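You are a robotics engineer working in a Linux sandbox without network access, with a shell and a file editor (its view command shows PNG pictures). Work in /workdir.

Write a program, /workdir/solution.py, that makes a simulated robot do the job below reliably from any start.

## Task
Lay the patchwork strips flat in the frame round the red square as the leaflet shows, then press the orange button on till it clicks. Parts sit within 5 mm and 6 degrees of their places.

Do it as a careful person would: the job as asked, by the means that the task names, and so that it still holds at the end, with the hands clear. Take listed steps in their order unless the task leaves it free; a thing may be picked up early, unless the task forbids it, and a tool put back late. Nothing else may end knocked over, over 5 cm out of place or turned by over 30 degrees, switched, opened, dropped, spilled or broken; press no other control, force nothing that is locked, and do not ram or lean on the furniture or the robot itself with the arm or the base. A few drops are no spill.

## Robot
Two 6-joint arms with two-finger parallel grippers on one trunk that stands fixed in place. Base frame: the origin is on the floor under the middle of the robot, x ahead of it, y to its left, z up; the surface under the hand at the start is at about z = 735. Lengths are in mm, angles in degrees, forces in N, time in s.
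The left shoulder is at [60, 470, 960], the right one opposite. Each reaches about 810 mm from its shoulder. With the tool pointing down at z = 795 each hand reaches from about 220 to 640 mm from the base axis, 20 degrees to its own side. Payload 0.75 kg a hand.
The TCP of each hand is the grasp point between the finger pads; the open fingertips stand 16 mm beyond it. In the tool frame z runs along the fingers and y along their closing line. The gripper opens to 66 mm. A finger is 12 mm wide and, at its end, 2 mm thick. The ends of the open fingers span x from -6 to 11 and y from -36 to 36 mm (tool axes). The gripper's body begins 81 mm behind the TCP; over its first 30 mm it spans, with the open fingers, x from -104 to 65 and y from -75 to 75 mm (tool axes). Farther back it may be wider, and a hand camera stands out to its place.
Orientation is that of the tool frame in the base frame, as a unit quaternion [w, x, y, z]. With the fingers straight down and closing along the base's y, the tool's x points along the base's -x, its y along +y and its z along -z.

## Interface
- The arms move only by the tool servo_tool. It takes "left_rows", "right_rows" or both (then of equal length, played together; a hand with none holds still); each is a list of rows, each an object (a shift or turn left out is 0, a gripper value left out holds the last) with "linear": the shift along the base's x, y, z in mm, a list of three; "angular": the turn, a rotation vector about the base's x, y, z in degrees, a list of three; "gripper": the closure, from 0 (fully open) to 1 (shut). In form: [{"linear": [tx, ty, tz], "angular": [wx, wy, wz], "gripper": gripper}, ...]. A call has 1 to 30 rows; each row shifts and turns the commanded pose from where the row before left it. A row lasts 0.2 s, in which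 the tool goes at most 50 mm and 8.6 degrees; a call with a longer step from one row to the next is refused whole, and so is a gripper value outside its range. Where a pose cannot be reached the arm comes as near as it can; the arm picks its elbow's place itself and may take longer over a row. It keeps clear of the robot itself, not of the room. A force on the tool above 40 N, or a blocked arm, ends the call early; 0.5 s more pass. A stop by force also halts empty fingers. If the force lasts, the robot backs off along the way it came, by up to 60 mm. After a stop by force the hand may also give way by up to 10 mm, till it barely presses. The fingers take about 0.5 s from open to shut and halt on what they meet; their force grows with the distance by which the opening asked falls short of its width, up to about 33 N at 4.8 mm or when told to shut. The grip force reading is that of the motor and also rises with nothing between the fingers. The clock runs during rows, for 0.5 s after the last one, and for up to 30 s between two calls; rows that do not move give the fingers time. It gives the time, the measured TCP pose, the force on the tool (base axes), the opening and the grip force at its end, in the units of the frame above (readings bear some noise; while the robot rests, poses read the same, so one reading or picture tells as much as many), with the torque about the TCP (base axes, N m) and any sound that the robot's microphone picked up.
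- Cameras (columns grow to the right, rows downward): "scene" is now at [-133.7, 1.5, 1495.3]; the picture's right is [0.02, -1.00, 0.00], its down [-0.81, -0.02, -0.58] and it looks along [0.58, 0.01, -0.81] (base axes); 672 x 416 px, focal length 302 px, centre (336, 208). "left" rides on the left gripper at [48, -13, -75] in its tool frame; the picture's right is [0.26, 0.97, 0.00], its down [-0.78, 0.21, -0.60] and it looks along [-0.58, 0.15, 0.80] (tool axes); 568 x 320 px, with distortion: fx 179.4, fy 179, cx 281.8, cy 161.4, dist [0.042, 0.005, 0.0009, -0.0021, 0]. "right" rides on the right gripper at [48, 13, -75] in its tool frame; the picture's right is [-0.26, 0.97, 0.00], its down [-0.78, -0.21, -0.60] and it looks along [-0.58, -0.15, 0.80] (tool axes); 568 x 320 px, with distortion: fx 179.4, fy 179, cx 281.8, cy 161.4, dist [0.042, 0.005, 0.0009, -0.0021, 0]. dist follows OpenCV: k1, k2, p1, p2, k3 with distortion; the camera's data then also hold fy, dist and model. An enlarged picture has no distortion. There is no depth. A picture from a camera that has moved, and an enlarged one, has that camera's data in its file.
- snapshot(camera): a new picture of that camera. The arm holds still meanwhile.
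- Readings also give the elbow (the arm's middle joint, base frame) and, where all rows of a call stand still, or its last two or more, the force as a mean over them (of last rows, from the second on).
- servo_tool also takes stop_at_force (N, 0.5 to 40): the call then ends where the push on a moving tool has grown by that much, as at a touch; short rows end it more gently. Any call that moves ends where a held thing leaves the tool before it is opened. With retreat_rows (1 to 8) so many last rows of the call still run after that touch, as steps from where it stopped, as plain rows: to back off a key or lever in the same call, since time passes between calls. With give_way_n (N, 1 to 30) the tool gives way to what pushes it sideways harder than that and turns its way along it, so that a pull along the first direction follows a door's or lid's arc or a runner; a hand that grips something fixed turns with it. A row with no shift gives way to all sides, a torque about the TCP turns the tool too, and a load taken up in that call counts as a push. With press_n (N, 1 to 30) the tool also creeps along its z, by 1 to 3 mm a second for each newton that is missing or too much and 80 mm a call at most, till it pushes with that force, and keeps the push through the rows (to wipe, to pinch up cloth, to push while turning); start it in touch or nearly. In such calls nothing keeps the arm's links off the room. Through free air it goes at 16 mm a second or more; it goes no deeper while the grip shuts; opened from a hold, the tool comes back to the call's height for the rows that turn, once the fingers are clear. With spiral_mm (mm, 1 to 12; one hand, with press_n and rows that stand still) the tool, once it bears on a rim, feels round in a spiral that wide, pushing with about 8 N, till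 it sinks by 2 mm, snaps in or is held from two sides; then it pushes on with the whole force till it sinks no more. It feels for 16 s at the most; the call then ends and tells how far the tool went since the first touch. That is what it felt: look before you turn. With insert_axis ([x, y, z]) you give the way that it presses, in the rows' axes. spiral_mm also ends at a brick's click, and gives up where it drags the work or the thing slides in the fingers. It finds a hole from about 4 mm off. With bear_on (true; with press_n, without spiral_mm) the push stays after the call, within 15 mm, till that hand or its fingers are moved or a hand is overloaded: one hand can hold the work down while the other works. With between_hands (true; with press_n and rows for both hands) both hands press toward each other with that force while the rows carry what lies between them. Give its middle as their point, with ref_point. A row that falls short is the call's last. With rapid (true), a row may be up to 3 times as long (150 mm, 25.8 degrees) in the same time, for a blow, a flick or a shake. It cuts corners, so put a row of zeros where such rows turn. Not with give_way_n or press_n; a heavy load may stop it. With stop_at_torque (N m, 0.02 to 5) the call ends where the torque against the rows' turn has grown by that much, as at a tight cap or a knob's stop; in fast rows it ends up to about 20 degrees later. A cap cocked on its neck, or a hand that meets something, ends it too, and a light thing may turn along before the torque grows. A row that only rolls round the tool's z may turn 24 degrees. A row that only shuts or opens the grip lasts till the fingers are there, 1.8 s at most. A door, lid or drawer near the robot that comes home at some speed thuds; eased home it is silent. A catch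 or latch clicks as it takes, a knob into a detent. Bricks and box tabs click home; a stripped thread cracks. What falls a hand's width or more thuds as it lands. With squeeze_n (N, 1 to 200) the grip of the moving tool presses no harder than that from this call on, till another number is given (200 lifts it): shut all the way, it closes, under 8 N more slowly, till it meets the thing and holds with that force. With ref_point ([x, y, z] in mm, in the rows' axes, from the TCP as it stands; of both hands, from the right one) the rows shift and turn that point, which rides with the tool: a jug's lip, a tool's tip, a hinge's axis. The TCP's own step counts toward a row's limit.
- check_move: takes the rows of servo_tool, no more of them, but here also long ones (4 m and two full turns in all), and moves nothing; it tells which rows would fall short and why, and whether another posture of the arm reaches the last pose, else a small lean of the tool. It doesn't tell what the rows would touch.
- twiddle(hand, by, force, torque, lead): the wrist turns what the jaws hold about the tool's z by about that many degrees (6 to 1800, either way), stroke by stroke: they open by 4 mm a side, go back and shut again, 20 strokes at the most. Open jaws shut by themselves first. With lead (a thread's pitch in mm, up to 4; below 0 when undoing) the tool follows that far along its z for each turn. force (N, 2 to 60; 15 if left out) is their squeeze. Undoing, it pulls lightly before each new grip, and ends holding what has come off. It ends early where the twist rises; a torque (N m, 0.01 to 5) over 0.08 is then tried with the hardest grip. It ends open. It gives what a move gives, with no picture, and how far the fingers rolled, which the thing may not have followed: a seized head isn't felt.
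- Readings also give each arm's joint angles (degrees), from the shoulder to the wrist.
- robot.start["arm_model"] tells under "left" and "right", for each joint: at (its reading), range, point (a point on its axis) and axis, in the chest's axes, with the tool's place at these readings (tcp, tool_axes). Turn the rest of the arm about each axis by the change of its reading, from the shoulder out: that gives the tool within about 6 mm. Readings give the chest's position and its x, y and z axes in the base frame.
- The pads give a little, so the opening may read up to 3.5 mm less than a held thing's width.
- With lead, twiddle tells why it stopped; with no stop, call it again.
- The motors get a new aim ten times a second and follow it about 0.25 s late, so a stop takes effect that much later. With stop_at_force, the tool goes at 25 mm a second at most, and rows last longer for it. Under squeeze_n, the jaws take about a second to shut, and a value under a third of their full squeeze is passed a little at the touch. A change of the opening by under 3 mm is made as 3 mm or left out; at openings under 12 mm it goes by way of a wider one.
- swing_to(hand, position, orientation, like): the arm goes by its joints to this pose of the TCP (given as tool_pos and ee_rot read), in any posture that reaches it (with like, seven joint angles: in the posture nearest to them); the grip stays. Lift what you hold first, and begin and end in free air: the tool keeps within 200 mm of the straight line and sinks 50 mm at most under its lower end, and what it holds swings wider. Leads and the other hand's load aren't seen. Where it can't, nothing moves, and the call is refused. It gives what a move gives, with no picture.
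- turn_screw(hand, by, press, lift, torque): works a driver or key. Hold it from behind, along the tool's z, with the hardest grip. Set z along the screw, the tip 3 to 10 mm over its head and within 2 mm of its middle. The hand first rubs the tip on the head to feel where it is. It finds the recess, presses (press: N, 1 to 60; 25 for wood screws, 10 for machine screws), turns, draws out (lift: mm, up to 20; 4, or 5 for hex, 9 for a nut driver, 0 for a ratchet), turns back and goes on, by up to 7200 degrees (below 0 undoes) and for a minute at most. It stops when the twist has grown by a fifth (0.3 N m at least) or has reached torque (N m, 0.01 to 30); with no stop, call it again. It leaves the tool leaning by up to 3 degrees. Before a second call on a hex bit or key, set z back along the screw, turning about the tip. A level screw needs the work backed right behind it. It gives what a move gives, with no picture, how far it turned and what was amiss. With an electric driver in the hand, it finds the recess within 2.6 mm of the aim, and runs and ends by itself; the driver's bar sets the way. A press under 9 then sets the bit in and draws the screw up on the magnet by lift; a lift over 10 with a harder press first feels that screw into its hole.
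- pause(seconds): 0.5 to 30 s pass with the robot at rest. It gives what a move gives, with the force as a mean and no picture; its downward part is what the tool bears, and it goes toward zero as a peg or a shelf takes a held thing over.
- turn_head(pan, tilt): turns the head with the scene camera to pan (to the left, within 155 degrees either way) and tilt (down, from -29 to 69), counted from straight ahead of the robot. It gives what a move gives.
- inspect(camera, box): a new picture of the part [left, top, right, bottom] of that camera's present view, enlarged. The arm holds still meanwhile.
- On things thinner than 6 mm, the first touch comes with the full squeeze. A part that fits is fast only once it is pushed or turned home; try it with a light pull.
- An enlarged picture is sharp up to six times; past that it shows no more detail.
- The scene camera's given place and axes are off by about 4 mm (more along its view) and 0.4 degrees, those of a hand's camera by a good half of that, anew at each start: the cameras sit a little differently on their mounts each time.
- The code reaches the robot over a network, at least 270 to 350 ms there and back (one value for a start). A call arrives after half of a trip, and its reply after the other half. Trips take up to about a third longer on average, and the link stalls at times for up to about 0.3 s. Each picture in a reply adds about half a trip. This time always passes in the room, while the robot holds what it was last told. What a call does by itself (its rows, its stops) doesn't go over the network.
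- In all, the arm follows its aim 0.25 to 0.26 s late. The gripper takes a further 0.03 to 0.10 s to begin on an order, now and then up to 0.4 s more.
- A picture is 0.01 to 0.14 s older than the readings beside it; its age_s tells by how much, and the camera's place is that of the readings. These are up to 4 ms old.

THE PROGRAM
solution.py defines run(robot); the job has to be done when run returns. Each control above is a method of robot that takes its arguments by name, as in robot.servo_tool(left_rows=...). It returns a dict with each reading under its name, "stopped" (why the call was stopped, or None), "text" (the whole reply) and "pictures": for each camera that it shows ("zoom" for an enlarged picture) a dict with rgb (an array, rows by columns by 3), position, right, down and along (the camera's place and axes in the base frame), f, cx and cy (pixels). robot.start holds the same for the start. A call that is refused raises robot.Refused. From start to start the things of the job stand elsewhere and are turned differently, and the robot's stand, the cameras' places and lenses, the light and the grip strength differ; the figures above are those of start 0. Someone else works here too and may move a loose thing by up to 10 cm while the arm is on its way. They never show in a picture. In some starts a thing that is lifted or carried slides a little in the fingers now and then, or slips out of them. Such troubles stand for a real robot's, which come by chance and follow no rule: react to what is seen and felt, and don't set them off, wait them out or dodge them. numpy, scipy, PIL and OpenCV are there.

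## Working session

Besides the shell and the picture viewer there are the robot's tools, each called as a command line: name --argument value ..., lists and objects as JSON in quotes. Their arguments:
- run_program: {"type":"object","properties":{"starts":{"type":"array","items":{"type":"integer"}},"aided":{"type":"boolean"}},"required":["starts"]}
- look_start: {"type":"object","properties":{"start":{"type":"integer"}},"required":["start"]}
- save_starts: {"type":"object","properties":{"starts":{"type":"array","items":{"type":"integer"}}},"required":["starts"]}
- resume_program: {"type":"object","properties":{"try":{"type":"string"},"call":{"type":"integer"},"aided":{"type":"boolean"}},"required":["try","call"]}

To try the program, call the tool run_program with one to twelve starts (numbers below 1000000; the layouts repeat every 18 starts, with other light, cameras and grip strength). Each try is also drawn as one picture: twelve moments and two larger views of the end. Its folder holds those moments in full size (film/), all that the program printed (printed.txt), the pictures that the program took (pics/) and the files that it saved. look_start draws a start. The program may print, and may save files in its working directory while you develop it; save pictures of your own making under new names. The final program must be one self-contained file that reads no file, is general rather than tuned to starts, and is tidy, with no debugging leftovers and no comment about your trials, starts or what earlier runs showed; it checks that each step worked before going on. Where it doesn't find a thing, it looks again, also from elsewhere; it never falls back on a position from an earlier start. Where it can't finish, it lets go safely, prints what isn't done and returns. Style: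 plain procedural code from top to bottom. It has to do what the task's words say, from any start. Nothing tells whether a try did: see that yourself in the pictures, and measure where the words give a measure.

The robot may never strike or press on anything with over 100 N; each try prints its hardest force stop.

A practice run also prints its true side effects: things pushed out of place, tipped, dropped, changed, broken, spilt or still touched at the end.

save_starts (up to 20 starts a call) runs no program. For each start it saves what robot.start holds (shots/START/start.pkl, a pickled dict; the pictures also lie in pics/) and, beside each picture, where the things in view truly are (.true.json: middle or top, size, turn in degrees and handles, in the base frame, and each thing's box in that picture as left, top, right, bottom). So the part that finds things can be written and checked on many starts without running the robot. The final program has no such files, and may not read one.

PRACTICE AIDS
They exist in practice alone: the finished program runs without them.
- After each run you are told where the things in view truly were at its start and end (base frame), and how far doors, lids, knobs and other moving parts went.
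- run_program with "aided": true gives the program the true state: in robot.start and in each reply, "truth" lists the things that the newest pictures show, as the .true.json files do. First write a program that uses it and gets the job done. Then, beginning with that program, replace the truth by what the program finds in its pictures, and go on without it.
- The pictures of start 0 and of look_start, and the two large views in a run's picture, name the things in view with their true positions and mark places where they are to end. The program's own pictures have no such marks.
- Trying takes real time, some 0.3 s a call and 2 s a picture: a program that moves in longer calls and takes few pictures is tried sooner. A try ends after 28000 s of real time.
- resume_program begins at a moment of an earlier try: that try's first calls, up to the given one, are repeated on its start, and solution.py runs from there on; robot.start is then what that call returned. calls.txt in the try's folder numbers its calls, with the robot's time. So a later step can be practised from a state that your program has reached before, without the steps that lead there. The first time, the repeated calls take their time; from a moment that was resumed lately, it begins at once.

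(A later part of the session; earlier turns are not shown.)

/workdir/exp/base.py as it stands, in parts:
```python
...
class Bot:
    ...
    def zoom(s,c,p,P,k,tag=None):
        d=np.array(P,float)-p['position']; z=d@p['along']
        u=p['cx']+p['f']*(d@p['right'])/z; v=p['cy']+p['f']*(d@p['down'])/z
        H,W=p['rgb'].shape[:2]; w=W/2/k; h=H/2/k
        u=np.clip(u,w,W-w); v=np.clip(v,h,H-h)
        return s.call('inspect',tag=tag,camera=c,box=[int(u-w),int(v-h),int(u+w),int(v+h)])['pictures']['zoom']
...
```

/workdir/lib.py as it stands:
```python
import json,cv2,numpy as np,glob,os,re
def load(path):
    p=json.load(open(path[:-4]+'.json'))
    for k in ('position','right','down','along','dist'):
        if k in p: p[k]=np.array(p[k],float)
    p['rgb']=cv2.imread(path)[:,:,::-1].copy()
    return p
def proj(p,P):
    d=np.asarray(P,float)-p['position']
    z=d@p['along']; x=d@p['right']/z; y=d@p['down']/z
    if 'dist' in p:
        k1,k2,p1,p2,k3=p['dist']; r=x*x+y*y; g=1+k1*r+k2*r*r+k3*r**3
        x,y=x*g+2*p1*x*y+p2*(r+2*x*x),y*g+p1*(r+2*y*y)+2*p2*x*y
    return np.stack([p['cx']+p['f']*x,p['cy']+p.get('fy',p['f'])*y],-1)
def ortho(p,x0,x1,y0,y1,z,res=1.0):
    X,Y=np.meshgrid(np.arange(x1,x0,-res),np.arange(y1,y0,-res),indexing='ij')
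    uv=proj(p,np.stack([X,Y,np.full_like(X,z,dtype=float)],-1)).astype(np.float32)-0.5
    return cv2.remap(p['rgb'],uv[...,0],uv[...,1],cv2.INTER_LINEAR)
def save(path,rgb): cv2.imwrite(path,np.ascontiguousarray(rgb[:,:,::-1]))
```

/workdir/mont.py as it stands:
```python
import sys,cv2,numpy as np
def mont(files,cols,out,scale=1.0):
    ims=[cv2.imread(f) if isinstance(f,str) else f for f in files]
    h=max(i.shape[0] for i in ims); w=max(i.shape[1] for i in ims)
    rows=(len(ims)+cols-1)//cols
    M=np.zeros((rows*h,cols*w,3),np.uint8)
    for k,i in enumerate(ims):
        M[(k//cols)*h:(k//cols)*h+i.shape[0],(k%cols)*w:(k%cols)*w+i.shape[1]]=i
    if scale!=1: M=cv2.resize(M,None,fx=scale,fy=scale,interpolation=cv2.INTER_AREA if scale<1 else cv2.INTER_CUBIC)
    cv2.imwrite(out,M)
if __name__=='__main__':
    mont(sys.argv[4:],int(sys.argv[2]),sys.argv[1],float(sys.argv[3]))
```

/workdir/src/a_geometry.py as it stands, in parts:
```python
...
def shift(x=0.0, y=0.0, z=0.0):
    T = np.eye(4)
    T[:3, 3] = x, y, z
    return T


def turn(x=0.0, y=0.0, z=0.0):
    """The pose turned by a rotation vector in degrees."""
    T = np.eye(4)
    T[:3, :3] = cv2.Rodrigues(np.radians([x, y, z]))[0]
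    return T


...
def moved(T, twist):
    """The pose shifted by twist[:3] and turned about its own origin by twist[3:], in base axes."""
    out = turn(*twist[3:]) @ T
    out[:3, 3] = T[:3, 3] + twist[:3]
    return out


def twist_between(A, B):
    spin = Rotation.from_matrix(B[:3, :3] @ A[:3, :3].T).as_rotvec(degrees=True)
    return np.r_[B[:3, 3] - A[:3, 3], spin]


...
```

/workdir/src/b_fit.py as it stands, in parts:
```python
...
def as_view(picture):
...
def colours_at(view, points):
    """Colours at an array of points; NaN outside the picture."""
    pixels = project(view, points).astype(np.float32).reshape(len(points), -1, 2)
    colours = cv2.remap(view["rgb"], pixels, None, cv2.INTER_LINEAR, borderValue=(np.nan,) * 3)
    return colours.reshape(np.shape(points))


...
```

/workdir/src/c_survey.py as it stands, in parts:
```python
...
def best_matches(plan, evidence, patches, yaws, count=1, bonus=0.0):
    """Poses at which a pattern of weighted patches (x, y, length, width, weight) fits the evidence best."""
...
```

```bash
cd /workdir && cat src/c_survey.py kin.py dev.py t5.py
```

```text
# ---------------------------------------------------------------- finding things on the table

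CELL = 2.5             # mm per cell of the plan view


def flat_spread(shift_mm, turn_deg):
    return np.diag([shift_mm, shift_mm, 0.05, 0.05, 0.05, turn_deg])


def own_spread(pose, shifts, turns):
    """A spread given in the axes of the pose."""
    return np.kron(np.eye(2), pose[:3, :3]) @ np.diag([*shifts, *turns])


def plan_view(views):
    """The table from above: place, tint and fine texture of each cell."""
    fine = np.mgrid[190:880:CELL / 2, -680:680:CELL / 2, MAT_Z + 8:MAT_Z + 9][..., 0].transpose(1, 2, 0)
    colours = np.full(fine.shape, np.nan, np.float32)
    for view in views:
        colours = np.where(np.isnan(colours), colours_at(view, fine), colours)
    seen = ndimage.binary_erosion(np.isfinite(colours[..., 0]), iterations=4)
    colours = np.nan_to_num(colours)
    light = ndimage.gaussian_filter(tint(colours)[..., 2], 0.5)
    texture = ndimage.median_filter(ndimage.uniform_filter(abs(light - ndimage.median_filter(light, 7)), 3)[::2, ::2], 5)
    tints = tint(cv2.GaussianBlur(colours, (0, 0), 1.3))[::2, ::2]
    tints[..., :2] -= views[0]["grey"]
    return {"points": fine[::2, ::2], "tints": tints, "texture": texture, "seen": seen[::2, ::2]}


def likeness(plan, colour):
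    """How much each cell looks like the colour, be it paled by bright light or deepened by shade."""
    tints, own = plan["tints"][..., :2], np.array(TINTS[colour])
    size = np.linalg.norm(own)
    if size == 0:
        return bell(np.linalg.norm(tints - [-0.02, 0.03], axis=-1), 0.07) * plan["seen"]
    share = tints @ own / size ** 2
    aside = np.linalg.norm(tints - share[..., None] * own, axis=-1)
    return bell(aside, 0.04 + 0.14 * size) * ramp(share, 0.25, 0.65) * ramp(share, 2.0, 1.45) * plan["seen"]


def best_matches(plan, evidence, patches, yaws, count=1, bonus=0.0):
    """Poses at which a pattern of weighted patches (x, y, length, width, weight) fits the evidence best."""
    radius = int(max(np.hypot(abs(x) + a / 2, abs(y) + b / 2) for x, y, a, b, _ in patches) / CELL) + 1
    cells = np.mgrid[-radius:radius + 1, -radius:radius + 1, 0:1][..., 0].transpose(1, 2, 0) * CELL
    scores = []
    for yaw in yaws:
        local = apply(turn(z=-yaw), cells)
        kernel = np.zeros(local.shape[:2])
        for x, y, a, b, weight in patches:
            patch = ramp((abs(local[..., :2] - [x, y]) - [a / 2, b / 2]).max(-1), CELL / 2, -CELL / 2)
            kernel += weight * patch / patch.sum()
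        scores.append(cv2.filter2D(evidence.astype(np.float32), -1, kernel))
    score, yaw = np.max(scores, 0) + bonus, np.array(yaws)[np.argmax(scores, 0)]
    found = []
    for _ in range(count):
        at = np.unravel_index(score.argmax(), score.shape)
        found.append((score[at], shift(*plan["points"][at][:2], MAT_Z) @ turn(z=yaw[at])))
        score[np.linalg.norm(plan["points"] - plan["points"][at], axis=-1) < 22] = -9
    return found


def find_mat(views, plan, bodies):
    """Finds the dark mat, and returns the correction of the scene camera that its known shape gives."""
    mat, (a, b) = bodies["mat"], MAT
    nearest = ndimage.distance_transform_edt(~plan["seen"], return_distances=False, return_indices=True)
    light = plan["tints"][..., 2][tuple(nearest)]
    border = [patch for side in (-1, 1) for out in (-1, 1) for patch in
              ((side * (a / 2 + 7 * out), 0, 12, b, out), (0, side * (b / 2 + 7 * out), a, 12, out))]
    pose = best_matches(plan, light, border, np.arange(-12, 12.1, 1.0))[0][1]
    mat["pose"] = on_level(views[0], pose @ shift(z=8), MAT_Z)
    fit = fit_body(views, mat, [], flat_spread(5, 0.6))
    mat.update(pose=fit["pose"], sure=True)
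    eye = views[0]["pose"]
    correction = np.eye(4)
    for scale in (1.0, 0.5):
        spread = scale * np.diag([5, 5, 6, 0.4, 0.4, 0.4])
        pose = correction @ eye
        scans = [scan_edges(dict(view, pose=pose), mat, [], pose[:3, 3], spread / 3) for view in views]
        fit = best_twist([scan for scan in scans if scan], spread, False)
        correction = moved(pose, -fit["twist"]) @ inverse(eye)
    return correction, fit["support"]


def mat_grey(view, bodies):
    """The tint of the bare mat in a picture, or None if too little of it shows."""
    points = apply(bodies["mat"]["pose"], np.mgrid[-170:171:10, -430:431:10, 0:1].reshape(3, -1).T)
    points = points[np.isfinite(colours_at(view, points)[:, 0])]
    if bodies["frame"]["pose"] is not None:
        points = points[beyond(bodies["frame"], OUTER, points) > 10]
    points = points[~hidden(view["pose"][:3, 3], points, located(bodies) + view["covers"])]
    return np.median(tint(colours_at(view, points)), 0)[:2] if len(points) > 60 else None


def find_frame(views, plan, bodies):
    frame = bodies["frame"]
    walls = [patch for side in (-1, 1) for patch in
             ((side * 108, 0, 14, 230, 0.25), (0, side * 108, 230, 14, 0.25),
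              (side * 135, 0, 12, 230, -0.15), (0, side * 130, 230, 12, -0.15))]
    off_mat = beyond(bodies["mat"], MAT / 2, plan["points"]) > 0
    _, pose = best_matches(plan, likeness(plan, "brown"), walls, np.arange(-44, 45, 2), bonus=-1.0 * off_mat)[0]
    fit = fit_body(views, dict(frame, pose=pose), [], flat_spread(4, 1.5))
    return fit["pose"] if fit["support"] > 0.3 else None


def find_leaflet(plan, bodies):
    """The foot of the leaflet, by the two dark drawings in its lowest row."""
    behind = apply(inverse(bodies["mat"]["pose"]), plan["points"])[..., 0] - MAT[0] / 2
    light = plan["tints"][..., 2]
    dark = ramp(ndimage.maximum_filter(light, (1, 45)) - light, 0.3, 0.7) * plan["seen"] * (behind > 0)
    pattern = [(65, 0, 70, 85, 1), (60, -136, 70, 70, 1), (12, -65, 18, 220, -0.8),
               (65, -72, 70, 35, -0.5), (65, 60, 70, 16, -0.3), (60, -195, 70, 20, -0.4)]
    return best_matches(plan, dark, pattern, np.arange(-16, 17, 2), bonus=-1.0 * (behind < 0))[0][1] @ shift(z=-6)


def on_level(view, pose, z):
    """The pose slid along the line of sight to the height z."""
    sight = pose[:3, 3] - view["pose"][:3, 3]
    return shift(*sight * (z - pose[2, 3]) / sight[2]) @ pose


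def ground_height(bodies, point):
    if beyond(bodies["frame"], INNER, point) < 0:
        return MAT_Z + FLOOR
    return MAT_Z if beyond(bodies["mat"], MAT / 2, point) < 0 else TABLE_Z


def upright(piece, pose):
    """The same pose of a symmetric piece, written with its z axis not pointing down."""
    return pose @ turn(x=180) if pose[2, 2] < 0 and piece["ring"] < 5 else pose


def loose_spread(view, piece, pose):
    """What one picture leaves open about a piece that may lean on something."""
    sight = unit(pose[:3, 3] - view["pose"][:3, 3])
    tip = min(10, 600 / piece["size"][0])
    return np.c_[own_spread(pose, [2.5, 2.5, 1], [12, tip, tip / 2 + 1]), np.r_[7 * sight, 0, 0, 0]]


def fit_lying(views, piece, pose, bodies):
    """Fits a piece near pose as lying flat, and failing that as lying on its side or aslant."""
    others = located(bodies, but=piece)
    length, width, thick = piece["size"]
    ground = ground_height(bodies, pose[:3, 3])
    level = shift(*pose[:3, 3]) @ turn(z=yaw_of(pose))
    flat = fit_body(views, dict(piece, pose=on_level(views[0], level, ground + thick / 2)), others,
                    flat_spread(3.5, 2 + 200 / length))
    edge = beyond(bodies["mat"], MAT / 2, apply(flat["pose"], np.r_[corners(-piece["size"] / 2, piece["size"] / 2), [0 * X]]))
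    flat["sure"] = flat["support"] > 0.55 and not (edge[-1] > -4 and edge.min() < 12)
    if piece["ring"] == 5 or flat["sure"] and flat["support"] > 0.75:
        return flat
    fits = [dict(flat, support=flat["support"] + (0.12 if flat["sure"] else 0.03))]
    for roll in (0, 30, -30, 90):
        start = on_level(views[0], flat["pose"], ground + width / 2) @ turn(x=roll)
        fit = fit_body(views, dict(piece, pose=start), others, loose_spread(views[0], piece, start))
        fits.append(dict(fit, sure=False, pose=upright(piece, fit["pose"])))
    return max(fits, key=lambda fit: fit["support"])


def tint_error(views, piece, pose, others):
    """How far the colour seen where the piece should be is from its own, in units of what is usual."""
    points = apply(pose, np.mgrid[-0.42:0.43:0.06, -0.25:0.26:0.125, 0.2:0.3].reshape(3, -1).T * piece["size"])
    own, errors = np.array(TINTS[piece["colour"]]), []
    for view in views:
        colours = colours_at(view, points)
        colours[hidden(view["pose"][:3, 3], points + [0, 0, 5], others + view["covers"])] = np.nan
        tints = tint(colours.reshape(-1, 5, 3).mean(1))[:, :2] - view["grey"]
        errors += [e for e in np.linalg.norm(tints - own, axis=1) if np.isfinite(e)]
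    return np.mean(errors) / (0.09 + 0.3 * np.linalg.norm(own)) if errors else 0.0


def find_piece(views, plan, bodies, piece):
    """Searches all the table that other things do not cover; returns the best fit or None."""
    others = located(bodies, but=piece)
    length, width, _ = piece["size"]
    evidence = likeness(plan, piece["colour"])
    local = apply(inverse(bodies["mat"]["pose"]), plan["points"])
    off_mat = beyond(bodies["mat"], MAT / 2, plan["points"])
    if piece["colour"] in ("white", "cream"):
        bare = (off_mat < -10) & (beyond(bodies["frame"], OUTER, plan["points"]) > 0)
        light = plan["tints"][..., 2]
        brighter = ramp(light - ndimage.grey_opening(light, 21), 0.1, 0.3)
        evidence *= np.where(bare, brighter, ramp(plan["texture"], 0.008, 0.02))
    covered = np.zeros(evidence.shape, np.uint8)
    for body in others:
        for solid in body["solids"] if body["name"] != "mat" else []:
            shadow = [on_level(views[0], shift(*p), MAT_Z + 8)[:2, 3] for p in apply(body["pose"], solid["points"])]
            cells = np.rint((shadow - plan["points"][0, 0, :2]) / CELL).astype(np.int32)
            cv2.fillConvexPoly(covered, cv2.convexHull(cells[:, ::-1].copy()), 1)
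    evidence = evidence * (1 - covered)
    pattern = [(0, 0, length - 2, width - 2, 1)] + [patch for side in (-1, 1) for patch in (
        (side * (length / 2 + 13), 0, 8, width - 4, -0.3), (0, side * (width / 2 + 15), length, 6, -0.25))]
    bonus = -0.15 * ramp(off_mat, 0, 100) - 1.0 * ((off_mat > 140) | (local[..., 0] < -MAT[0] / 2 - 30))
    fits = []
    matches = best_matches(plan, evidence, pattern, np.arange(0, 360 / piece["turns"], 5), 3, bonus)
    for score, pose in matches:
        if score > max(0.15, matches[0][0] - 0.3):
            fit = fit_lying(views, piece, pose @ shift(z=8), bodies)
            fit["merit"] = fit["support"] + 0.5 * score - 0.2 * tint_error(views, piece, fit["pose"], others)
            fit["score"] = score  # dev
            fits.append(fit)
    best = max(fits, key=lambda fit: fit["merit"], default=None)
    if best: best["all"] = sorted([round(f["merit"], 2) for f in fits])  # dev
    return best if best and best["merit"] > 0.45 else None

import numpy as np
from scipy.spatial.transform import Rotation as Rot
def rotv(v): return Rot.from_rotvec(np.radians(v)).as_matrix()
def vrot(R): return np.degrees(Rot.from_matrix(R).as_rotvec())
def pose(r,h):
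    q=r[h+'_ee_rot']; return np.array(r[h+'_tool_pos'],float),Rot.from_quat([q[1],q[2],q[3],q[0]]).as_matrix()
SIDE={'left':1,'right':-1}
def rx(a): return rotv([a,0,0])
def ry(a): return rotv([0,a,0])
def rz(a): return rotv([0,0,a])
def fk(h,q):
    s=SIDE[h]
    p=np.array([60,470*s,960.]); R=rz(-s*q[0])@ry(q[1])
    p=p+R@[60,0,300]; R=R@ry(q[2]); p=p+R@[0,0,300]
    R=R@rz(-s*q[3])@ry(q[4])@rz(-s*q[5])
    return p+R@[0,0,199.8],R
def ik(h,p,R):
    s=SIDE[h]
    w=p-R[:,2]*199.8-[60,470*s,960]
    a=np.degrees(np.arctan2(w[1],w[0])); r=np.hypot(w[0],w[1]); d=np.linalg.norm(w); U=np.hypot(60,300); o=np.degrees(np.arctan2(60,300))
    e=np.degrees(np.arccos(np.clip((d*d-U*U-9e4)/(600*U),-1,1)))
    q1=np.degrees(np.arctan2(r,w[2])-np.arccos(np.clip((d*d+U*U-9e4)/(2*d*U),-1,1)))-o
    M=(rz(a)@ry(q1+e+o)).T@R
    z=Rot.from_matrix(M).as_euler('ZYZ',degrees=True)
    return np.array([-s*a,q1,e+o,-s*z[0],z[1],-s*z[2]])
def joints(r,h): return np.delete(np.array(r[h+'_joint angles']),2)
import glob,pickle,re,json,time,sys
import lib
from lib import load,save
from mont import mont
for _f in sorted(glob.glob('/workdir/src/[a-y]_*.py')): exec(compile(open(_f).read(),_f,'exec'))
np.set_printoptions(precision=2,suppress=True,linewidth=200)
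def truth_bodies(things):
    B=[]
    for t in things:
        c=t['name'].split()[0]; s=t['size']
        if c=='patchwork': B.append(dict(name='frame',colour='brown',solids=frame_solids(),pose=shift(*t['centre'][:2],MAT_Z)@turn(z=t['yaw']+90),tilt=0))
        elif c=='orange': pass
        else: B.append(dict(name=f'{c} {int(s[0])}',colour=c,size=np.array(s),creases=True,solids=[block(s,1.5)],pose=shift(*t['centre'])@turn(z=t['yaw']),tilt=t['tilt']))
    return B
def shot_truth(s):
    T={}
    for c in ['scene','left','right']:
        for t in json.load(open(f'/workdir/shots/{s%18}/pics/000_{c}.true.json'))['things']: T[(t['name'],tuple(t['size']))]=t
    return list(T.values())
def draw(view,bodies,k=2,occl=True,gamma=.7):
    im=cv2.resize((255*(view['rgb']/255)**gamma).astype(np.uint8),None,fx=k,fy=k,interpolation=cv2.INTER_CUBIC)
    eye=view['pose'][:3,3]
    for b in bodies:
        m,h,n,rim=outline(eye,b)
        ok=~hidden(eye,m,[o for o in bodies if o is not b]+(view['covers'] if not any(b is c for c in view['covers']) else []),2.5) if occl else np.ones(len(m),bool)
        A=(project(view,m-h*.6)+.5)*k-.5; B=(project(view,m+h*.6)+.5)*k-.5
        for a,c,r in zip(A[ok],B[ok],rim[ok]):
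            if abs(a).max()<4000 and abs(c).max()<4000: cv2.line(im,tuple((a*16).astype(int)),tuple((c*16).astype(int)),(0,255,255) if r else (255,0,255),1,cv2.LINE_AA,4)
    return im[:,:,::-1]
import kin
def tool_T(r,h):
    p,R=kin.pose(r,h); T=shift(*p); T[:3,:3]=R; return T
def run_pics(run):
    L=[e for e in pickle.load(open(f'{run}/log.pkl','rb')) if e['name'] in('snapshot','inspect')]
    fs=sorted(glob.glob(f'{run}/pics/*.png'),key=lambda f:int(f.split('/')[-1].split('_')[0]))[3:]
    return list(zip(L,fs))
from dev import *
ims=[]; WW={}
for s in map(int,sys.argv[1:]) if sys.argv[1:] else range(18):
    fs=sorted(glob.glob(f'runs/00{4 if s<9 else 7}_start{s}/pics/*zoom.png')); fs=fs[1:] if s<9 else fs[:3]
    V=[as_view(load(fs[k])) for k in (1,0,2)]; TB={b['name']:b for b in truth_bodies(shot_truth(s))}
    t0=time.time(); B=make_bodies()
    plan=plan_view(V); g=np.median(plan['tints'][plan['seen']],0)[:2]
    for v in V: v['grey']=g
    C,sup=find_mat(V,plan,B); e0=V[0]['pose']
    for v in V: v['pose']=C@v['pose']
    g=mat_grey(V[0],B)
    for v in V: v['grey']=g
    plan=plan_view(V)
    B['frame']['pose']=find_frame(V,plan,B); B['frame']['sure']=True; B['leaflet']['pose']=find_leaflet(plan,B)
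    A=TB['frame']['pose']@inverse(B['frame']['pose']); A=shift(*(TB['frame']['pose']-B['frame']['pose'])[:3,3])
    msg=[]
    for p in sorted(pieces(B),key=lambda p:(p['colour'] in('white','cream'),-p['size'][0])):
        f=find_piece(V,plan,B,p); n=f"{p['colour']} {int(p['size'][0])}"
        if not f: msg.append(n+' MISSING'); continue
        p.update(pose=f['pose'],sure=f['sure']); tilt=np.degrees(np.arccos(min(1,f['pose'][2,2])))
        d=(A@f['pose']-TB[n]['pose'])[:3,3] if n in TB else np.zeros(3); tt=TB[n]['tilt'] if n in TB else 0
        if np.linalg.norm(d)>7 or abs(tilt-tt)>8 or f['merit']<.8 or (len(f['all'])>1 and f['all'][-1]-f['all'][-2]<.2): msg.append(f"{n} d{d.round()} tilt {tilt:.0f}/{tt} sup {f['support']:.2f} sc {f['score']:.2f} {np.array(f['all'])}")
    print(s,'%.2f'%sup,twist_between(e0,V[0]['pose']).round(1),(inverse(B['frame']['pose'])@B['mat']['pose'])[:2,3],'%.0fs'%(time.time()-t0)); [print('     ',m) for m in msg]
    ims.append(draw(V[0],located(B),1)[:340]); WW[s]=B
mont(ims[-9:],3,'pics/m.png')
if not sys.argv[1:]: pickle.dump(WW,open('WW.pkl','wb'))
```

```bash
cd /workdir && cat > t6.py <<'E'
from dev import *
ims=[]
for s in map(int,sys.argv[1:]):
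    fs=sorted(glob.glob(f'runs/00{4 if s<9 else 7}_start{s}/pics/*zoom.png')); fs=fs[1:] if s<9 else fs[:3]
    V=[as_view(load(fs[k])) for k in (1,0,2)]
    fine = np.mgrid[190:880:CELL, -680:680:CELL, MAT_Z + 8:MAT_Z + 9][..., 0].transpose(1, 2, 0)
    colours = np.full(fine.shape, np.nan, np.float32)
    for view in V: colours = np.where(np.isnan(colours), colours_at(view, fine), colours)
    ims.append(np.nan_to_num(colours)[::-1,::-1,::-1].astype(np.uint8).copy())
mont(ims,3,'pics/m.png')
E
cat mont.py lib.py exp/base.py; python3 t6.py 0 1 2 3 7 9 10 11 17
```

```text
import sys,cv2,numpy as np
def mont(files,cols,out,scale=1.0):
    ims=[cv2.imread(f) if isinstance(f,str) else f for f in files]
    h=max(i.shape[0] for i in ims); w=max(i.shape[1] for i in ims)
    rows=(len(ims)+cols-1)//cols
    M=np.zeros((rows*h,cols*w,3),np.uint8)
    for k,i in enumerate(ims):
        M[(k//cols)*h:(k//cols)*h+i.shape[0],(k%cols)*w:(k%cols)*w+i.shape[1]]=i
    if scale!=1: M=cv2.resize(M,None,fx=scale,fy=scale,interpolation=cv2.INTER_AREA if scale<1 else cv2.INTER_CUBIC)
    cv2.imwrite(out,M)
if __name__=='__main__':
    mont(sys.argv[4:],int(sys.argv[2]),sys.argv[1],float(sys.argv[3]))
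import json,cv2,numpy as np,glob,os,re
def load(path):
    p=json.load(open(path[:-4]+'.json'))
    for k in ('position','right','down','along','dist'):
        if k in p: p[k]=np.array(p[k],float)
    p['rgb']=cv2.imread(path)[:,:,::-1].copy()
    return p
def proj(p,P):
    d=np.asarray(P,float)-p['position']
    z=d@p['along']; x=d@p['right']/z; y=d@p['down']/z
    if 'dist' in p:
        k1,k2,p1,p2,k3=p['dist']; r=x*x+y*y; g=1+k1*r+k2*r*r+k3*r**3
        x,y=x*g+2*p1*x*y+p2*(r+2*x*x),y*g+p1*(r+2*y*y)+2*p2*x*y
    return np.stack([p['cx']+p['f']*x,p['cy']+p.get('fy',p['f'])*y],-1)
def ortho(p,x0,x1,y0,y1,z,res=1.0):
    X,Y=np.meshgrid(np.arange(x1,x0,-res),np.arange(y1,y0,-res),indexing='ij')
    uv=proj(p,np.stack([X,Y,np.full_like(X,z,dtype=float)],-1)).astype(np.float32)-0.5
    return cv2.remap(p['rgb'],uv[...,0],uv[...,1],cv2.INTER_LINEAR)
def save(path,rgb): cv2.imwrite(path,np.ascontiguousarray(rgb[:,:,::-1]))
import numpy as np, pickle, cv2
from scipy.spatial.transform import Rotation as Rot
LOG=[]
def rotv(v): return Rot.from_rotvec(np.radians(v)).as_matrix()
def vrot(R): return np.degrees(Rot.from_matrix(R).as_rotvec())
DOWN=np.diag([-1.,1,-1])
def pose(r,h):
    q=r[h+'_ee_rot']; return np.array(r[h+'_tool_pos'],float),Rot.from_quat([q[1],q[2],q[3],q[0]]).as_matrix()
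def ori(yaw,pitch=0,roll=0): return rotv([0,0,yaw])@rotv([roll,0,0])@rotv([0,-pitch,0])@DOWN
class Bot:
    def __init__(s,robot):
        s.r=robot; s.last=robot.start; s.cmd={h:pose(robot.start,h) for h in('left','right')}; s.n=0
        LOG.append(dict(n=0,name='start',out={k:v for k,v in robot.start.items() if k!='pictures'}))
    def call(s,name,tag=None,**kw):
        out=getattr(s.r,name)(**kw); s.n+=1
        if 'left_tool_pos' in out: s.last=out
        LOG.append(dict(n=s.n,name=name,tag=tag,kw=kw,cmd=dict(s.cmd),out={k:v for k,v in out.items() if k!='pictures'},last={k:v for k,v in s.last.items() if k!='pictures'}))
        return out
    def move(s,h,p,R=None,grip=None,step=40,wait=0,tag=None,**kw):
        p0,R0=s.cmd[h]; R=R0 if R is None else R; p=np.array(p,float)
        d=p-p0; w=vrot(R@R0.T); n=int(max(1,np.ceil(np.linalg.norm(d)/step),np.ceil(np.linalg.norm(w)/8)))
        rows=[dict(linear=(d/n).tolist(),angular=(w/n).tolist()) for i in range(n)]+[{} for i in range(wait)]
        if grip is not None: rows[0]['gripper']=grip
        s.cmd[h]=(p,R)
        for i in range(0,len(rows),30): out=s.call('servo_tool',tag=tag,**{h+'_rows':rows[i:i+30]},**kw)
        if out['stopped']: print(s.n,'stopped',out['stopped'])
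        return out
    def snap(s,c,tag=None): return s.call('snapshot',tag=tag,camera=c)['pictures'][c]
    def zoom(s,c,p,P,k,tag=None):
        d=np.array(P,float)-p['position']; z=d@p['along']
        u=p['cx']+p['f']*(d@p['right'])/z; v=p['cy']+p['f']*(d@p['down'])/z
        H,W=p['rgb'].shape[:2]; w=W/2/k; h=H/2/k
        u=np.clip(u,w,W-w); v=np.clip(v,h,H-h)
        return s.call('inspect',tag=tag,camera=c,box=[int(u-w),int(v-h),int(u+w),int(v+h)])['pictures']['zoom']
def run(robot):
    try: main(Bot(robot))
    finally: pickle.dump(LOG,open('log.pkl','wb'))
```

View /workdir/pics/m.png

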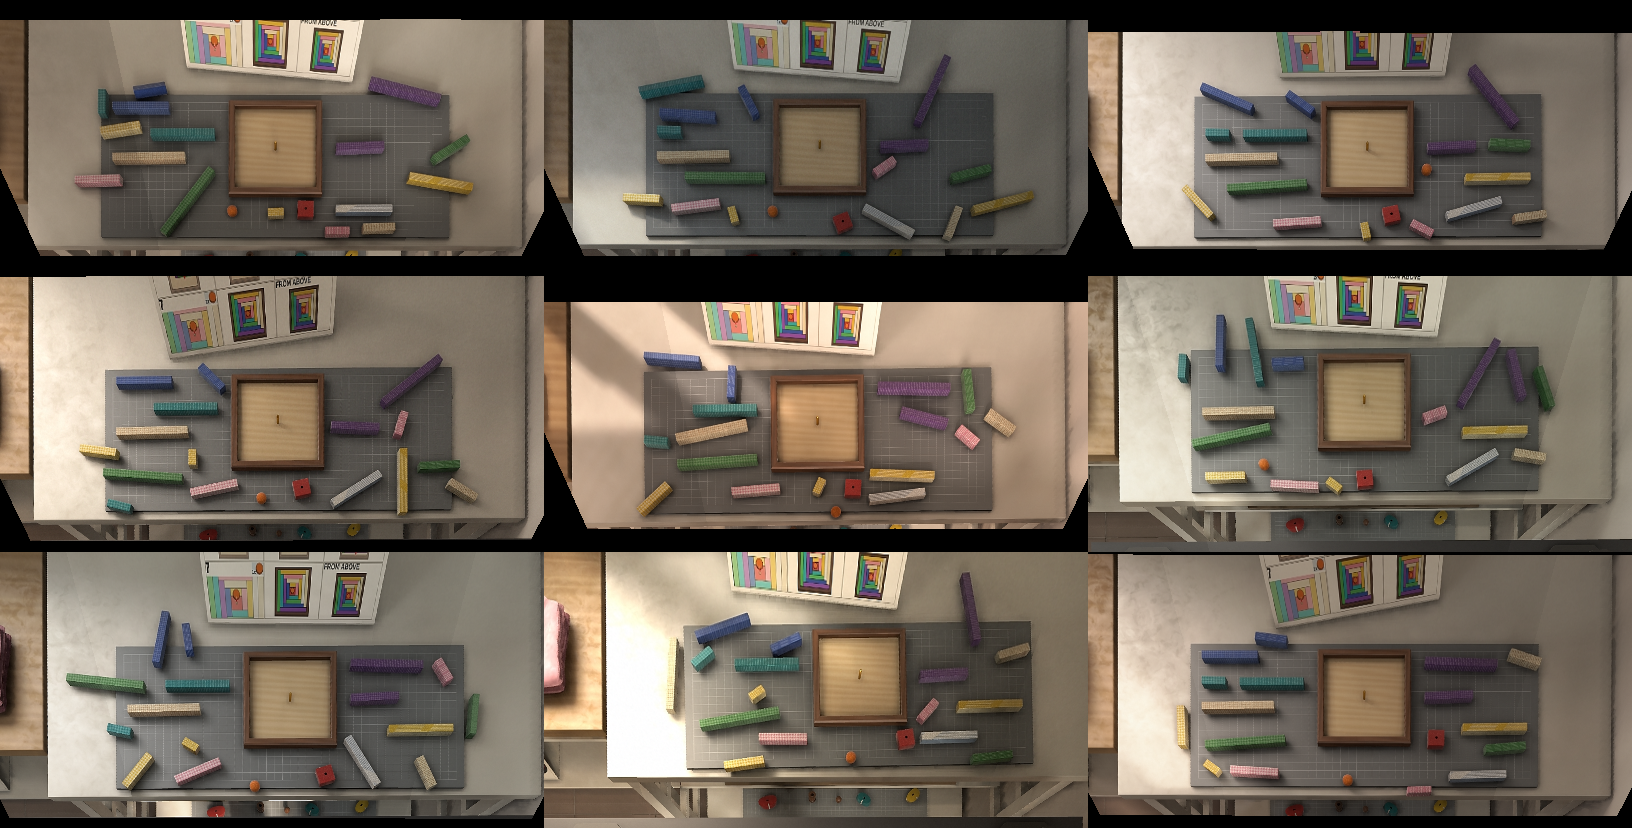

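```bash
cd /workdir && python3 - <<'E'
s=open('src/c_survey.py').read()
s=s.replace('''    light = plan["tints"][..., 2][tuple(nearest)]
''','''    light = plan["tints"][..., 2][tuple(nearest)]
    contrast = np.clip(light - ndimage.gaussian_filter(light, 6), -0.06, 0.06)
''')
s=s.replace('''    pose = best_matches(plan, light, border, np.arange(-12, 12.1, 1.0))[0][1]
''','''    cut_off = abs(plan["points"][..., 1]) + b / 2 > plan["points"][0, -1, 1]
    pose = best_matches(plan, contrast, border, np.arange(-12, 12.1, 1.0), bonus=-1.0 * cut_off)[0][1]
''')
open('src/c_survey.py','w').write(s)
E
time python3 t5.py
```

```text
0 0.59 [-2.8 -0.3 -2.1  0.  -0.2  0. ] [-35.84  -0.23] 14s
      purple 180 d[0. 0. 0.] tilt 66/0 sup 0.92 sc 0.95 [0.77 0.81 1.36]
      pink 120 d[ 3.  2. -4.] tilt 86/6 sup 0.69 sc 0.98 [1.12]
      yellow 100 d[-2.  1.  2.] tilt 86/0 sup 0.85 sc 0.91 [1.17]
      blue 80 d[ 11.   4. -12.] tilt 76/19 sup 0.98 sc 0.71 [0.49 0.52 1.11]
1 0.80 [-2.7 -0.3 -0.8  0.  -0.2 -0. ] [-35.69  -0.37] 16s
      yellow 100 d[ 2.  3. -6.] tilt 7/7 sup 0.86 sc 0.97 [1.21]
      white 140 d[36. 58. -1.] tilt 60/0 sup 0.47 sc 0.68 [0.45 0.65 0.7 ]
2 0.76 [-6.1 -5.7 -2.   0.2 -0.4  0.1] [-35.63  -1.53] 16s
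3 0.76 [-4.1 -7.   1.8  0.3 -0.2  0. ] [-35.54  -1.38] 18s
      white 140 d[  6. -11.  -0.] tilt 0/0 sup 0.86 sc 0.65 [0.45 0.51 1.13]
4 0.56 [-0.   0.3 -0.2 -0.  -0.  -0. ] [-39.52   2.79] 19s
      teal 60 d[-5. -5.  2.] tilt 84/11 sup 0.79 sc 0.97 [1.18]
      white 140 d[ 61. 386.   3.] tilt 21/0 sup 0.49 sc 0.54 [0.6  0.61 0.74]
5 0.84 [ 3.3  1.7 -5.2 -0.2 -0.1 -0.2] [-35.91   0.63] 16s
      purple 180 d[0. 0. 0.] tilt 63/0 sup 0.87 sc 0.98 [0.78 0.92 1.32]
      yellow 100 d[12.  8.  2.] tilt 84/0 sup 0.74 sc 0.96 [1.07]
      green 100 d[-7.  2. -1.] tilt 23/22 sup 0.81 sc 0.97 [1.22]
      orange 26 MISSING
6 0.69 [-4.3  1.7 -4.6 -0.  -0.3 -0.1] [-34.44   1.05] 18s
      purple 180 d[0. 0. 0.] tilt 8/0 sup 0.90 sc 0.97 [1.35]
      yellow 160 d[-5.  0. -0.] tilt 0/0 sup 0.84 sc 0.91 [0.64 1.08 1.21]
      yellow 100 d[-2.  1.  2.] tilt 79/0 sup 0.81 sc 0.98 [1.13]
7 0.67 [-3.7 -2.5 -0.1  0.1 -0.2 -0. ] [-35.31  -0.76] 19s
      yellow 160 d[ 1. -2. -0.] tilt 0/0 sup 0.90 sc 0.88 [0.68 1.06 1.26]
      purple 120 d[ 3. -2. -2.] tilt 90/0 sup 0.81 sc 0.98 [1.26]
      cream 80 d[ 7. -5. -4.] tilt 0/7 sup 0.60 sc 0.94 [1.02]
8 0.72 [-5.1 -0.8 -7.8  0.1 -0.5  0. ] [-34.46  -0.54] 16s
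      cream 180 d[-2. -0. -0.] tilt 0/0 sup 0.88 sc 0.87 [1.08 1.28]
9 0.79 [ 0.7 -4.4  3.4  0.1  0.1  0.1] [-35.66  -1.14] 17s
      teal 160 d[-5.  1.  2.] tilt 9/0 sup 0.80 sc 0.97 [1.27]
      blue 140 d[-4.  3. -5.] tilt 0/5 sup 0.79 sc 0.97 [1.22]
      white 140 d[ 0. -1.  0.] tilt 0/0 sup 0.92 sc 0.60 [0.87 1.02 1.17]
10 0.76 [-2.6 -0.6 -0.8  0.  -0.2 -0. ] [-35.5   -0.69] 15s
      yellow 160 d[ 1. -1. -0.] tilt 0/0 sup 0.87 sc 0.92 [1.05 1.25]
      white 140 d[-1. -1. -0.] tilt 0/0 sup 0.84 sc 0.78 [0.76 0.99 1.17]
11 0.69 [-6.2  1.1 -0.7 -0.1 -0.3  0. ] [-34.97   1.44] 17s
      cream 180 d[-4.  5.  3.] tilt 63/0 sup 0.69 sc 0.52 [0.54 0.59 0.77]
12 0.84 [-2.7  1.8  1.4 -0.  -0.1 -0.1] [-35.39  -0.25] 16s
      green 200 d[0. 0. 0.] tilt 10/0 sup 0.89 sc 0.94 [1.3]
13 0.74 [-1.8 -0.2 -0.3  0.  -0.1 -0. ] [-34.31  -0.66] 16s
      red 40 d[-8. -0. 10.] tilt 29/0 sup 0.86 sc 0.99 [1.34]
14 0.63 [ 1.9 -1.1 -2.8  0.1 -0.   0.1] [-39.7   -3.63] 17s
      yellow 100 d[ 1. -4. -4.] tilt 83/6 sup 0.85 sc 0.96 [1.2]
      green 100 d[ 3.  4. -3.] tilt 89/8 sup 0.92 sc 0.96 [1.36]
      teal 60 d[-6. -4.  1.] tilt 21/0 sup 0.79 sc 1.00 [1.25]
15 0.64 [ 0.2 -1.3 -4.4  0.  -0.1 -0. ] [-35.75  -0.95] 17s
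      cream 180 d[ 0.  0. -0.] tilt 0/0 sup 0.91 sc 0.83 [0.93 1.14 1.29]
16 0.69 [-1.5  1.  -5.8  0.  -0.3  0. ] [-35.64  -0.68] 16s
      yellow 160 d[ 6. -2. -1.] tilt 54/0 sup 0.86 sc 0.93 [0.93 1.2 ]
      teal 60 d[-3. -1.  1.] tilt 12/0 sup 0.83 sc 0.98 [1.28]
      white 140 d[10. -5. -8.] tilt 69/0 sup 0.79 sc 0.66 [0.69 0.91 1.08]
17 0.81 [-0.7 -1.6  0.9  0.1 -0.   0. ] [-35.77  -1.19] 15s
      yellow 160 d[-2. -1. -0.] tilt 0/0 sup 0.88 sc 0.92 [1.09 1.26]
      white 140 d[258. 609.   4.] tilt 24/0 sup 0.59 sc 0.86 [0.8  0.85 0.98]
real	4m59.522s
user	6m10.861s
sys	0m1.845s
```

View /workdir/pics/m.png

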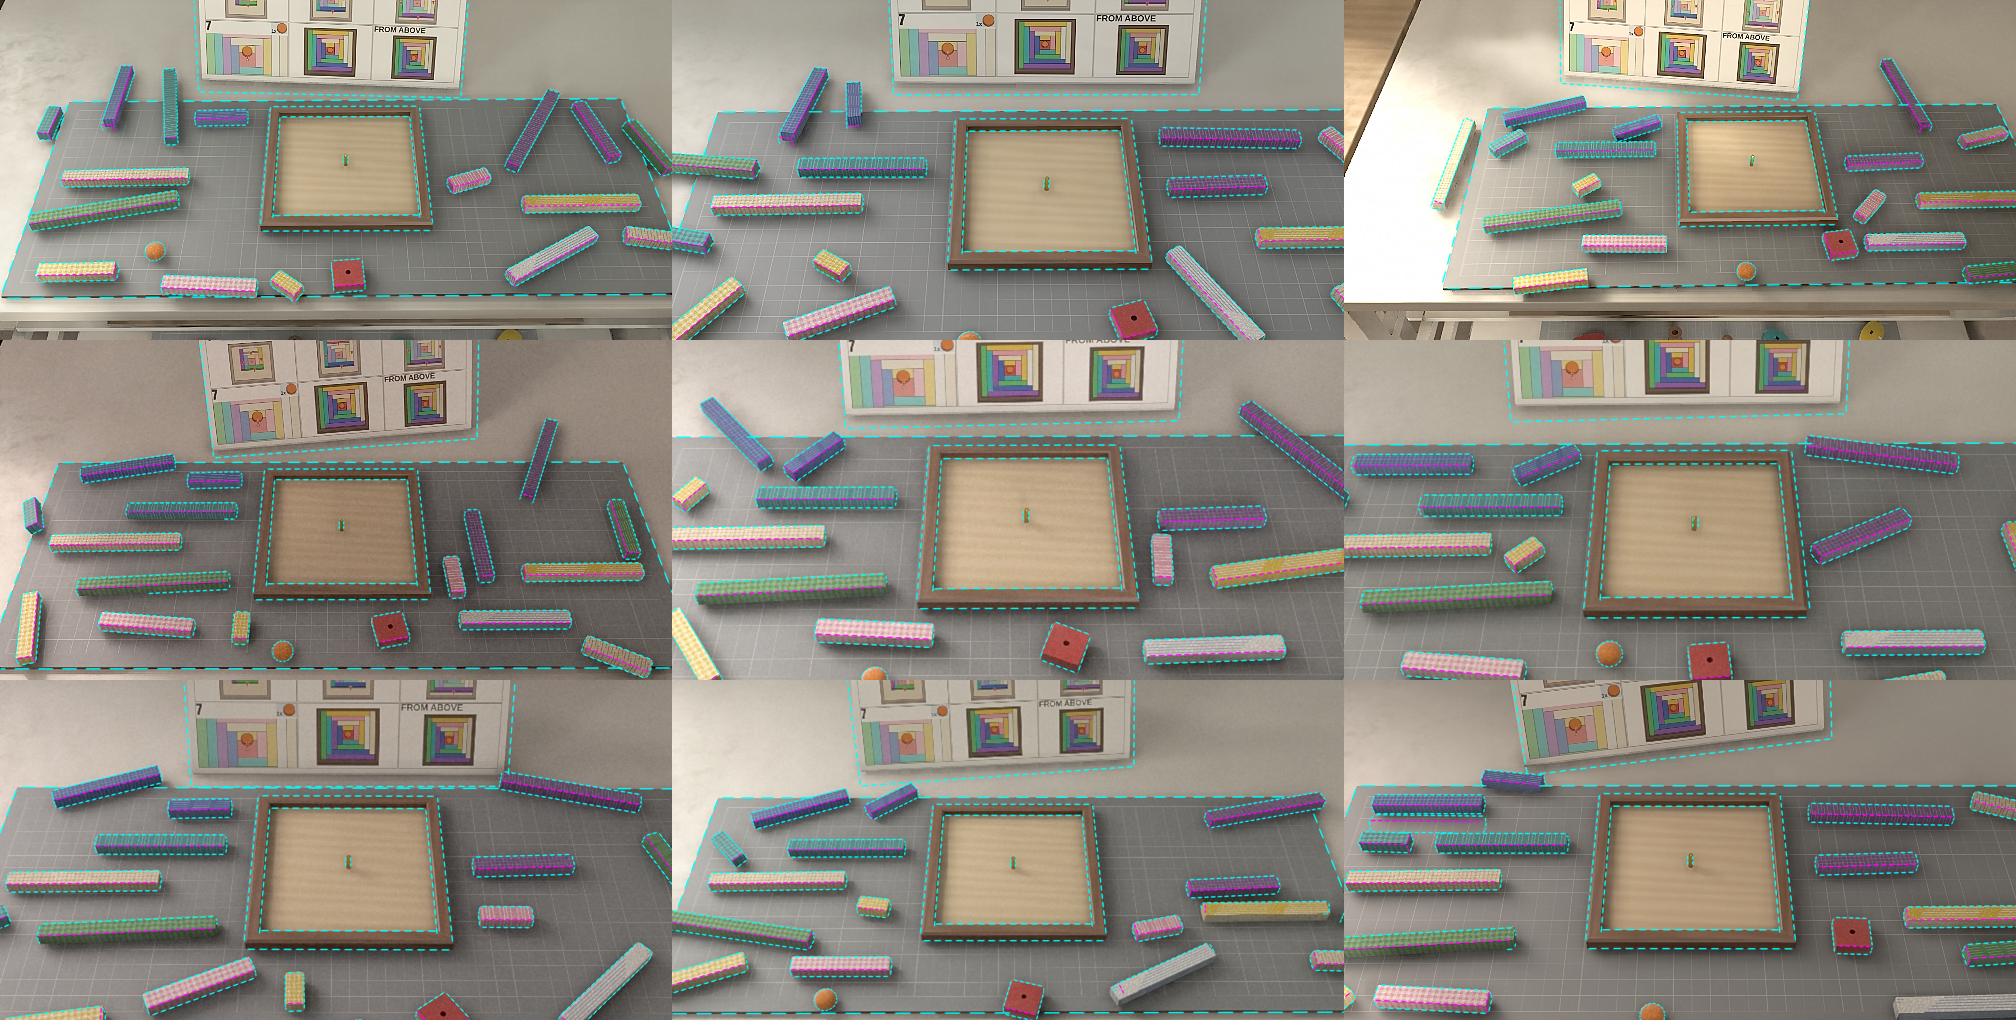

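```bash
cd /workdir && cat > src/d_motion.py <<'E'

# ---------------------------------------------------------------- moving the arms

UPPER_ARM = np.hypot(60.0, 300.0)
CRANK = np.degrees(np.arctan2(60.0, 300.0))
FOREARM = 300.0
HAND = 199.8
DOWN = np.diag([-1.0, 1.0, -1.0, 1.0])
WIDEST = 66.0

# A joint rests short of its aim by its sag, and by its friction against the way it came.
FRICTION = np.array([0.18, 1.2, 0.45, 0.2, 0.2, 0.15])
SAG_SPREAD = np.array([0.3, 0.7, 0.7, 0.7, 1.5, 0.5])


def joint_angles(arm, poses):
    """Joint angles for an array of tool poses, with the elbow up; out of reach the arm is straight."""
    wrist = poses[..., :3, 3] - HAND * poses[..., :3, 2] - arm["shoulder"]
    far = np.linalg.norm(wrist, axis=-1)
    waist = np.arctan2(wrist[..., 1], wrist[..., 0])
    bend = np.arccos(np.clip((far ** 2 - UPPER_ARM ** 2 - FOREARM ** 2) / (2 * UPPER_ARM * FOREARM), -1, 1))
    lift = np.arccos(wrist[..., 2] / far) - np.arctan2(FOREARM * np.sin(bend), UPPER_ARM + FOREARM * np.cos(bend))
    side = np.stack([-np.sin(waist), np.cos(waist), 0 * waist], -1)
    along = np.cross(side, Z) * np.sin(lift + bend)[..., None] + Z * np.cos(lift + bend)[..., None]
    M = np.stack([np.cross(side, along), side, along], -2) @ poses[..., :3, :3]
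    angles = [waist, lift, bend, np.arctan2(M[..., 1, 2], M[..., 0, 2]),
              np.arccos(np.clip(M[..., 2, 2], -1, 1)), np.arctan2(M[..., 2, 1], -M[..., 2, 0])]
    return np.degrees(np.stack(angles, -1)) + [0, -CRANK, CRANK, 0, 0, 0]


def tool_pose(arm, q):
    elbow = shift(*arm["shoulder"]) @ turn(z=q[0]) @ turn(y=q[1]) @ shift(60, 0, 300) @ turn(y=q[2])
    return elbow @ shift(z=FOREARM) @ turn(z=q[3]) @ turn(y=q[4]) @ turn(z=q[5]) @ shift(z=HAND)


def take_readings(arm, reply):
    w, x, y, z = reply[arm["name"] + "_ee_rot"]
    arm["read"] = shift(*reply[arm["name"] + "_tool_pos"])
    arm["read"][:3, :3] = Rotation.from_quat([x, y, z, w]).as_matrix()
    arm["opening"] = reply[arm["name"] + "_opening"]


def forget_lag(arm):
    """Starts afresh from the pose that is read, when the commanded one is not known."""
    arm["command"] = arm["read"]
    arm["lag"] = np.c_[np.zeros(6), FRICTION]
    arm["doubt"] = np.array([np.diag([sag + friction, 0.25 * friction]) ** 2
                             for sag, friction in zip(SAG_SPREAD, FRICTION)])


def make_arm(robot, name, side):
    arm = {"robot": robot, "name": name, "side": side, "errors": [], "mount": np.eye(4), "held": None,
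           "shoulder": np.array([60.0, 470.0 * side, 960.0])}
    take_readings(arm, robot.start)
    forget_lag(arm)
    return arm


def send(arm, commands, opening=None, **options):
    """Plays commanded poses as rows; returns the last reply."""
    rows = []
    for command in commands:
        twist = twist_between(arm["command"], command)
        parts = int(max(np.linalg.norm(twist[:3]) / 49, np.linalg.norm(twist[3:]) / 8.5)) + 1
        rows += [{"linear": (twist[:3] / parts).tolist(), "angular": (twist[3:] / parts).tolist()}] * parts
        arm["command"] = command
    if opening is not None:
        rows[0] = dict(rows[0], gripper=float(np.clip(1 - opening / WIDEST, 0, 1)))
    for first in range(0, len(rows), 30):
        reply = arm["robot"].servo_tool(**{arm["name"] + "_rows": rows[first:first + 30]}, **options)
        take_readings(arm, reply)
        if reply["stopped"]:
            forget_lag(arm)
            break
    return reply


def learn_lag(arm, way, seen, travel):
    """Kalman update of each joint's sag and friction from how far it stayed behind."""
    for j in range(6):
        drift = min(travel / 60, 1.0) * np.array([0.4 * SAG_SPREAD[j], 0.08 * FRICTION[j]]) + 0.01
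        doubt = arm["doubt"][j] + np.diag(drift ** 2)
        if abs(way[j]) == 1:
            row = np.array([1.0, way[j]])
            gain = doubt @ row / (row @ doubt @ row + 0.03 ** 2)
            arm["lag"][j] += gain * (seen[j] - row @ arm["lag"][j])
            doubt = doubt - np.outer(gain, row @ doubt)
        arm["doubt"][j] = doubt
    arm["lag"][:, 1] = np.clip(arm["lag"][:, 1], 0.2 * FRICTION, 2.5 * FRICTION)


def follow(arm, poses, opening=None, free=True):
    """Leads the read pose through poses, aiming each joint past its goal by its lag."""
    q = joint_angles(arm, np.array([arm["read"], *poses]))
    way, aims = np.zeros(6), []
    for before, after in zip(q, q[1:]):
        way = np.clip(way + (after - before) / 0.03, -1, 1)
        aims.append(after + arm["lag"][:, 0] + arm["lag"][:, 1] * way)
    relaxed = q[-1] + arm["lag"][:, 0]
    reply = send(arm, [tool_pose(arm, aim) for aim in aims + 3 * aims[-1:] + [relaxed]], opening)
    if free and not reply["stopped"]:
        learn_lag(arm, way, aims[-1] - joint_angles(arm, arm["read"]), np.linalg.norm(q[-1] - q[0]))
    return not reply["stopped"]


def line(start, end, step):
    twist = twist_between(start, end)
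    count = int(max(np.linalg.norm(twist[:3]) / step, np.linalg.norm(twist[3:]) / 6, 1)) + 1
    return [moved(start, twist * (k + 1) / count) for k in range(count)]
E
cat > devtail.py <<'E'


# ---- dev only
import pickle as _pickle, time as _time
LOG=[]; _run=run; _OUT=open('notes.txt','w'); _T0=_time.time()
np.set_printoptions(precision=1,suppress=True,linewidth=200)
class _Proxy:
    def __init__(s,r): s._r=r; s.start=r.start; s.Refused=r.Refused; s.n=0; s.truth=r.start.get('truth'); s.last=r.start
    def __getattr__(s,name):
        def call(**kw):
            out=getattr(s._r,name)(**kw); s.n+=1
            if out.get('pictures') and 'truth' in out: s.truth=out['truth']
            if 'left_tool_pos' in out: s.last=out
            LOG.append(dict(n=s.n,name=name,kw=kw,out={k:v for k,v in out.items() if k!='pictures'}))
            if out.get('stopped'): note('STOPPED',out['stopped'])
            return out
        return call
def note(*a):
    print(BOT.n,*[round(float(x),2) if isinstance(x,(float,np.floating)) else x for x in a],file=_OUT,flush=True)
def run(robot):
    global BOT
    BOT=_Proxy(robot)
    try: _run(BOT)
    finally:
        _pickle.dump(LOG,open('log.pkl','wb')); print('calls',BOT.n,'real',round(_time.time()-_T0),'cpu',round(_time.process_time()))
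E
cat > exp/e4.py <<'E'

def run(robot):
    rnd=np.random.default_rng(1)
    L,R=make_arm(robot,'left',1),make_arm(robot,'right',-1)
    follow(L,line(L['read'],shift(220,490,1080)@DOWN,40))
    a=R
    for k in range(6):
        T=shift(rnd.uniform(330,520),rnd.uniform(-400,-150),860)@turn(z=rnd.uniform(0,90))@turn(y=-rnd.uniform(0,35))@DOWN
        for name,G,step in(('far',T,40),('down',shift(z=-25)@T,6),('side',shift(*rnd.normal(size=2)*3,-25)@T,2)):
            es=[]
            for it in range(3):
                follow(a,line(a['read'],G,step)); e=twist_between(G,a['read']); es+=[e[:3],round(np.linalg.norm(e[3:]),1)]
            note(name,*es)
        r0=a['read']; take_readings(a,robot.pause(seconds=8))
        note('creep',twist_between(r0,a['read']),(a['lag'].T*100).round().astype(int).tolist())
E
cat src/a_geometry.py src/d_motion.py exp/e4.py devtail.py > solution.py
```

```text
(no output)
```

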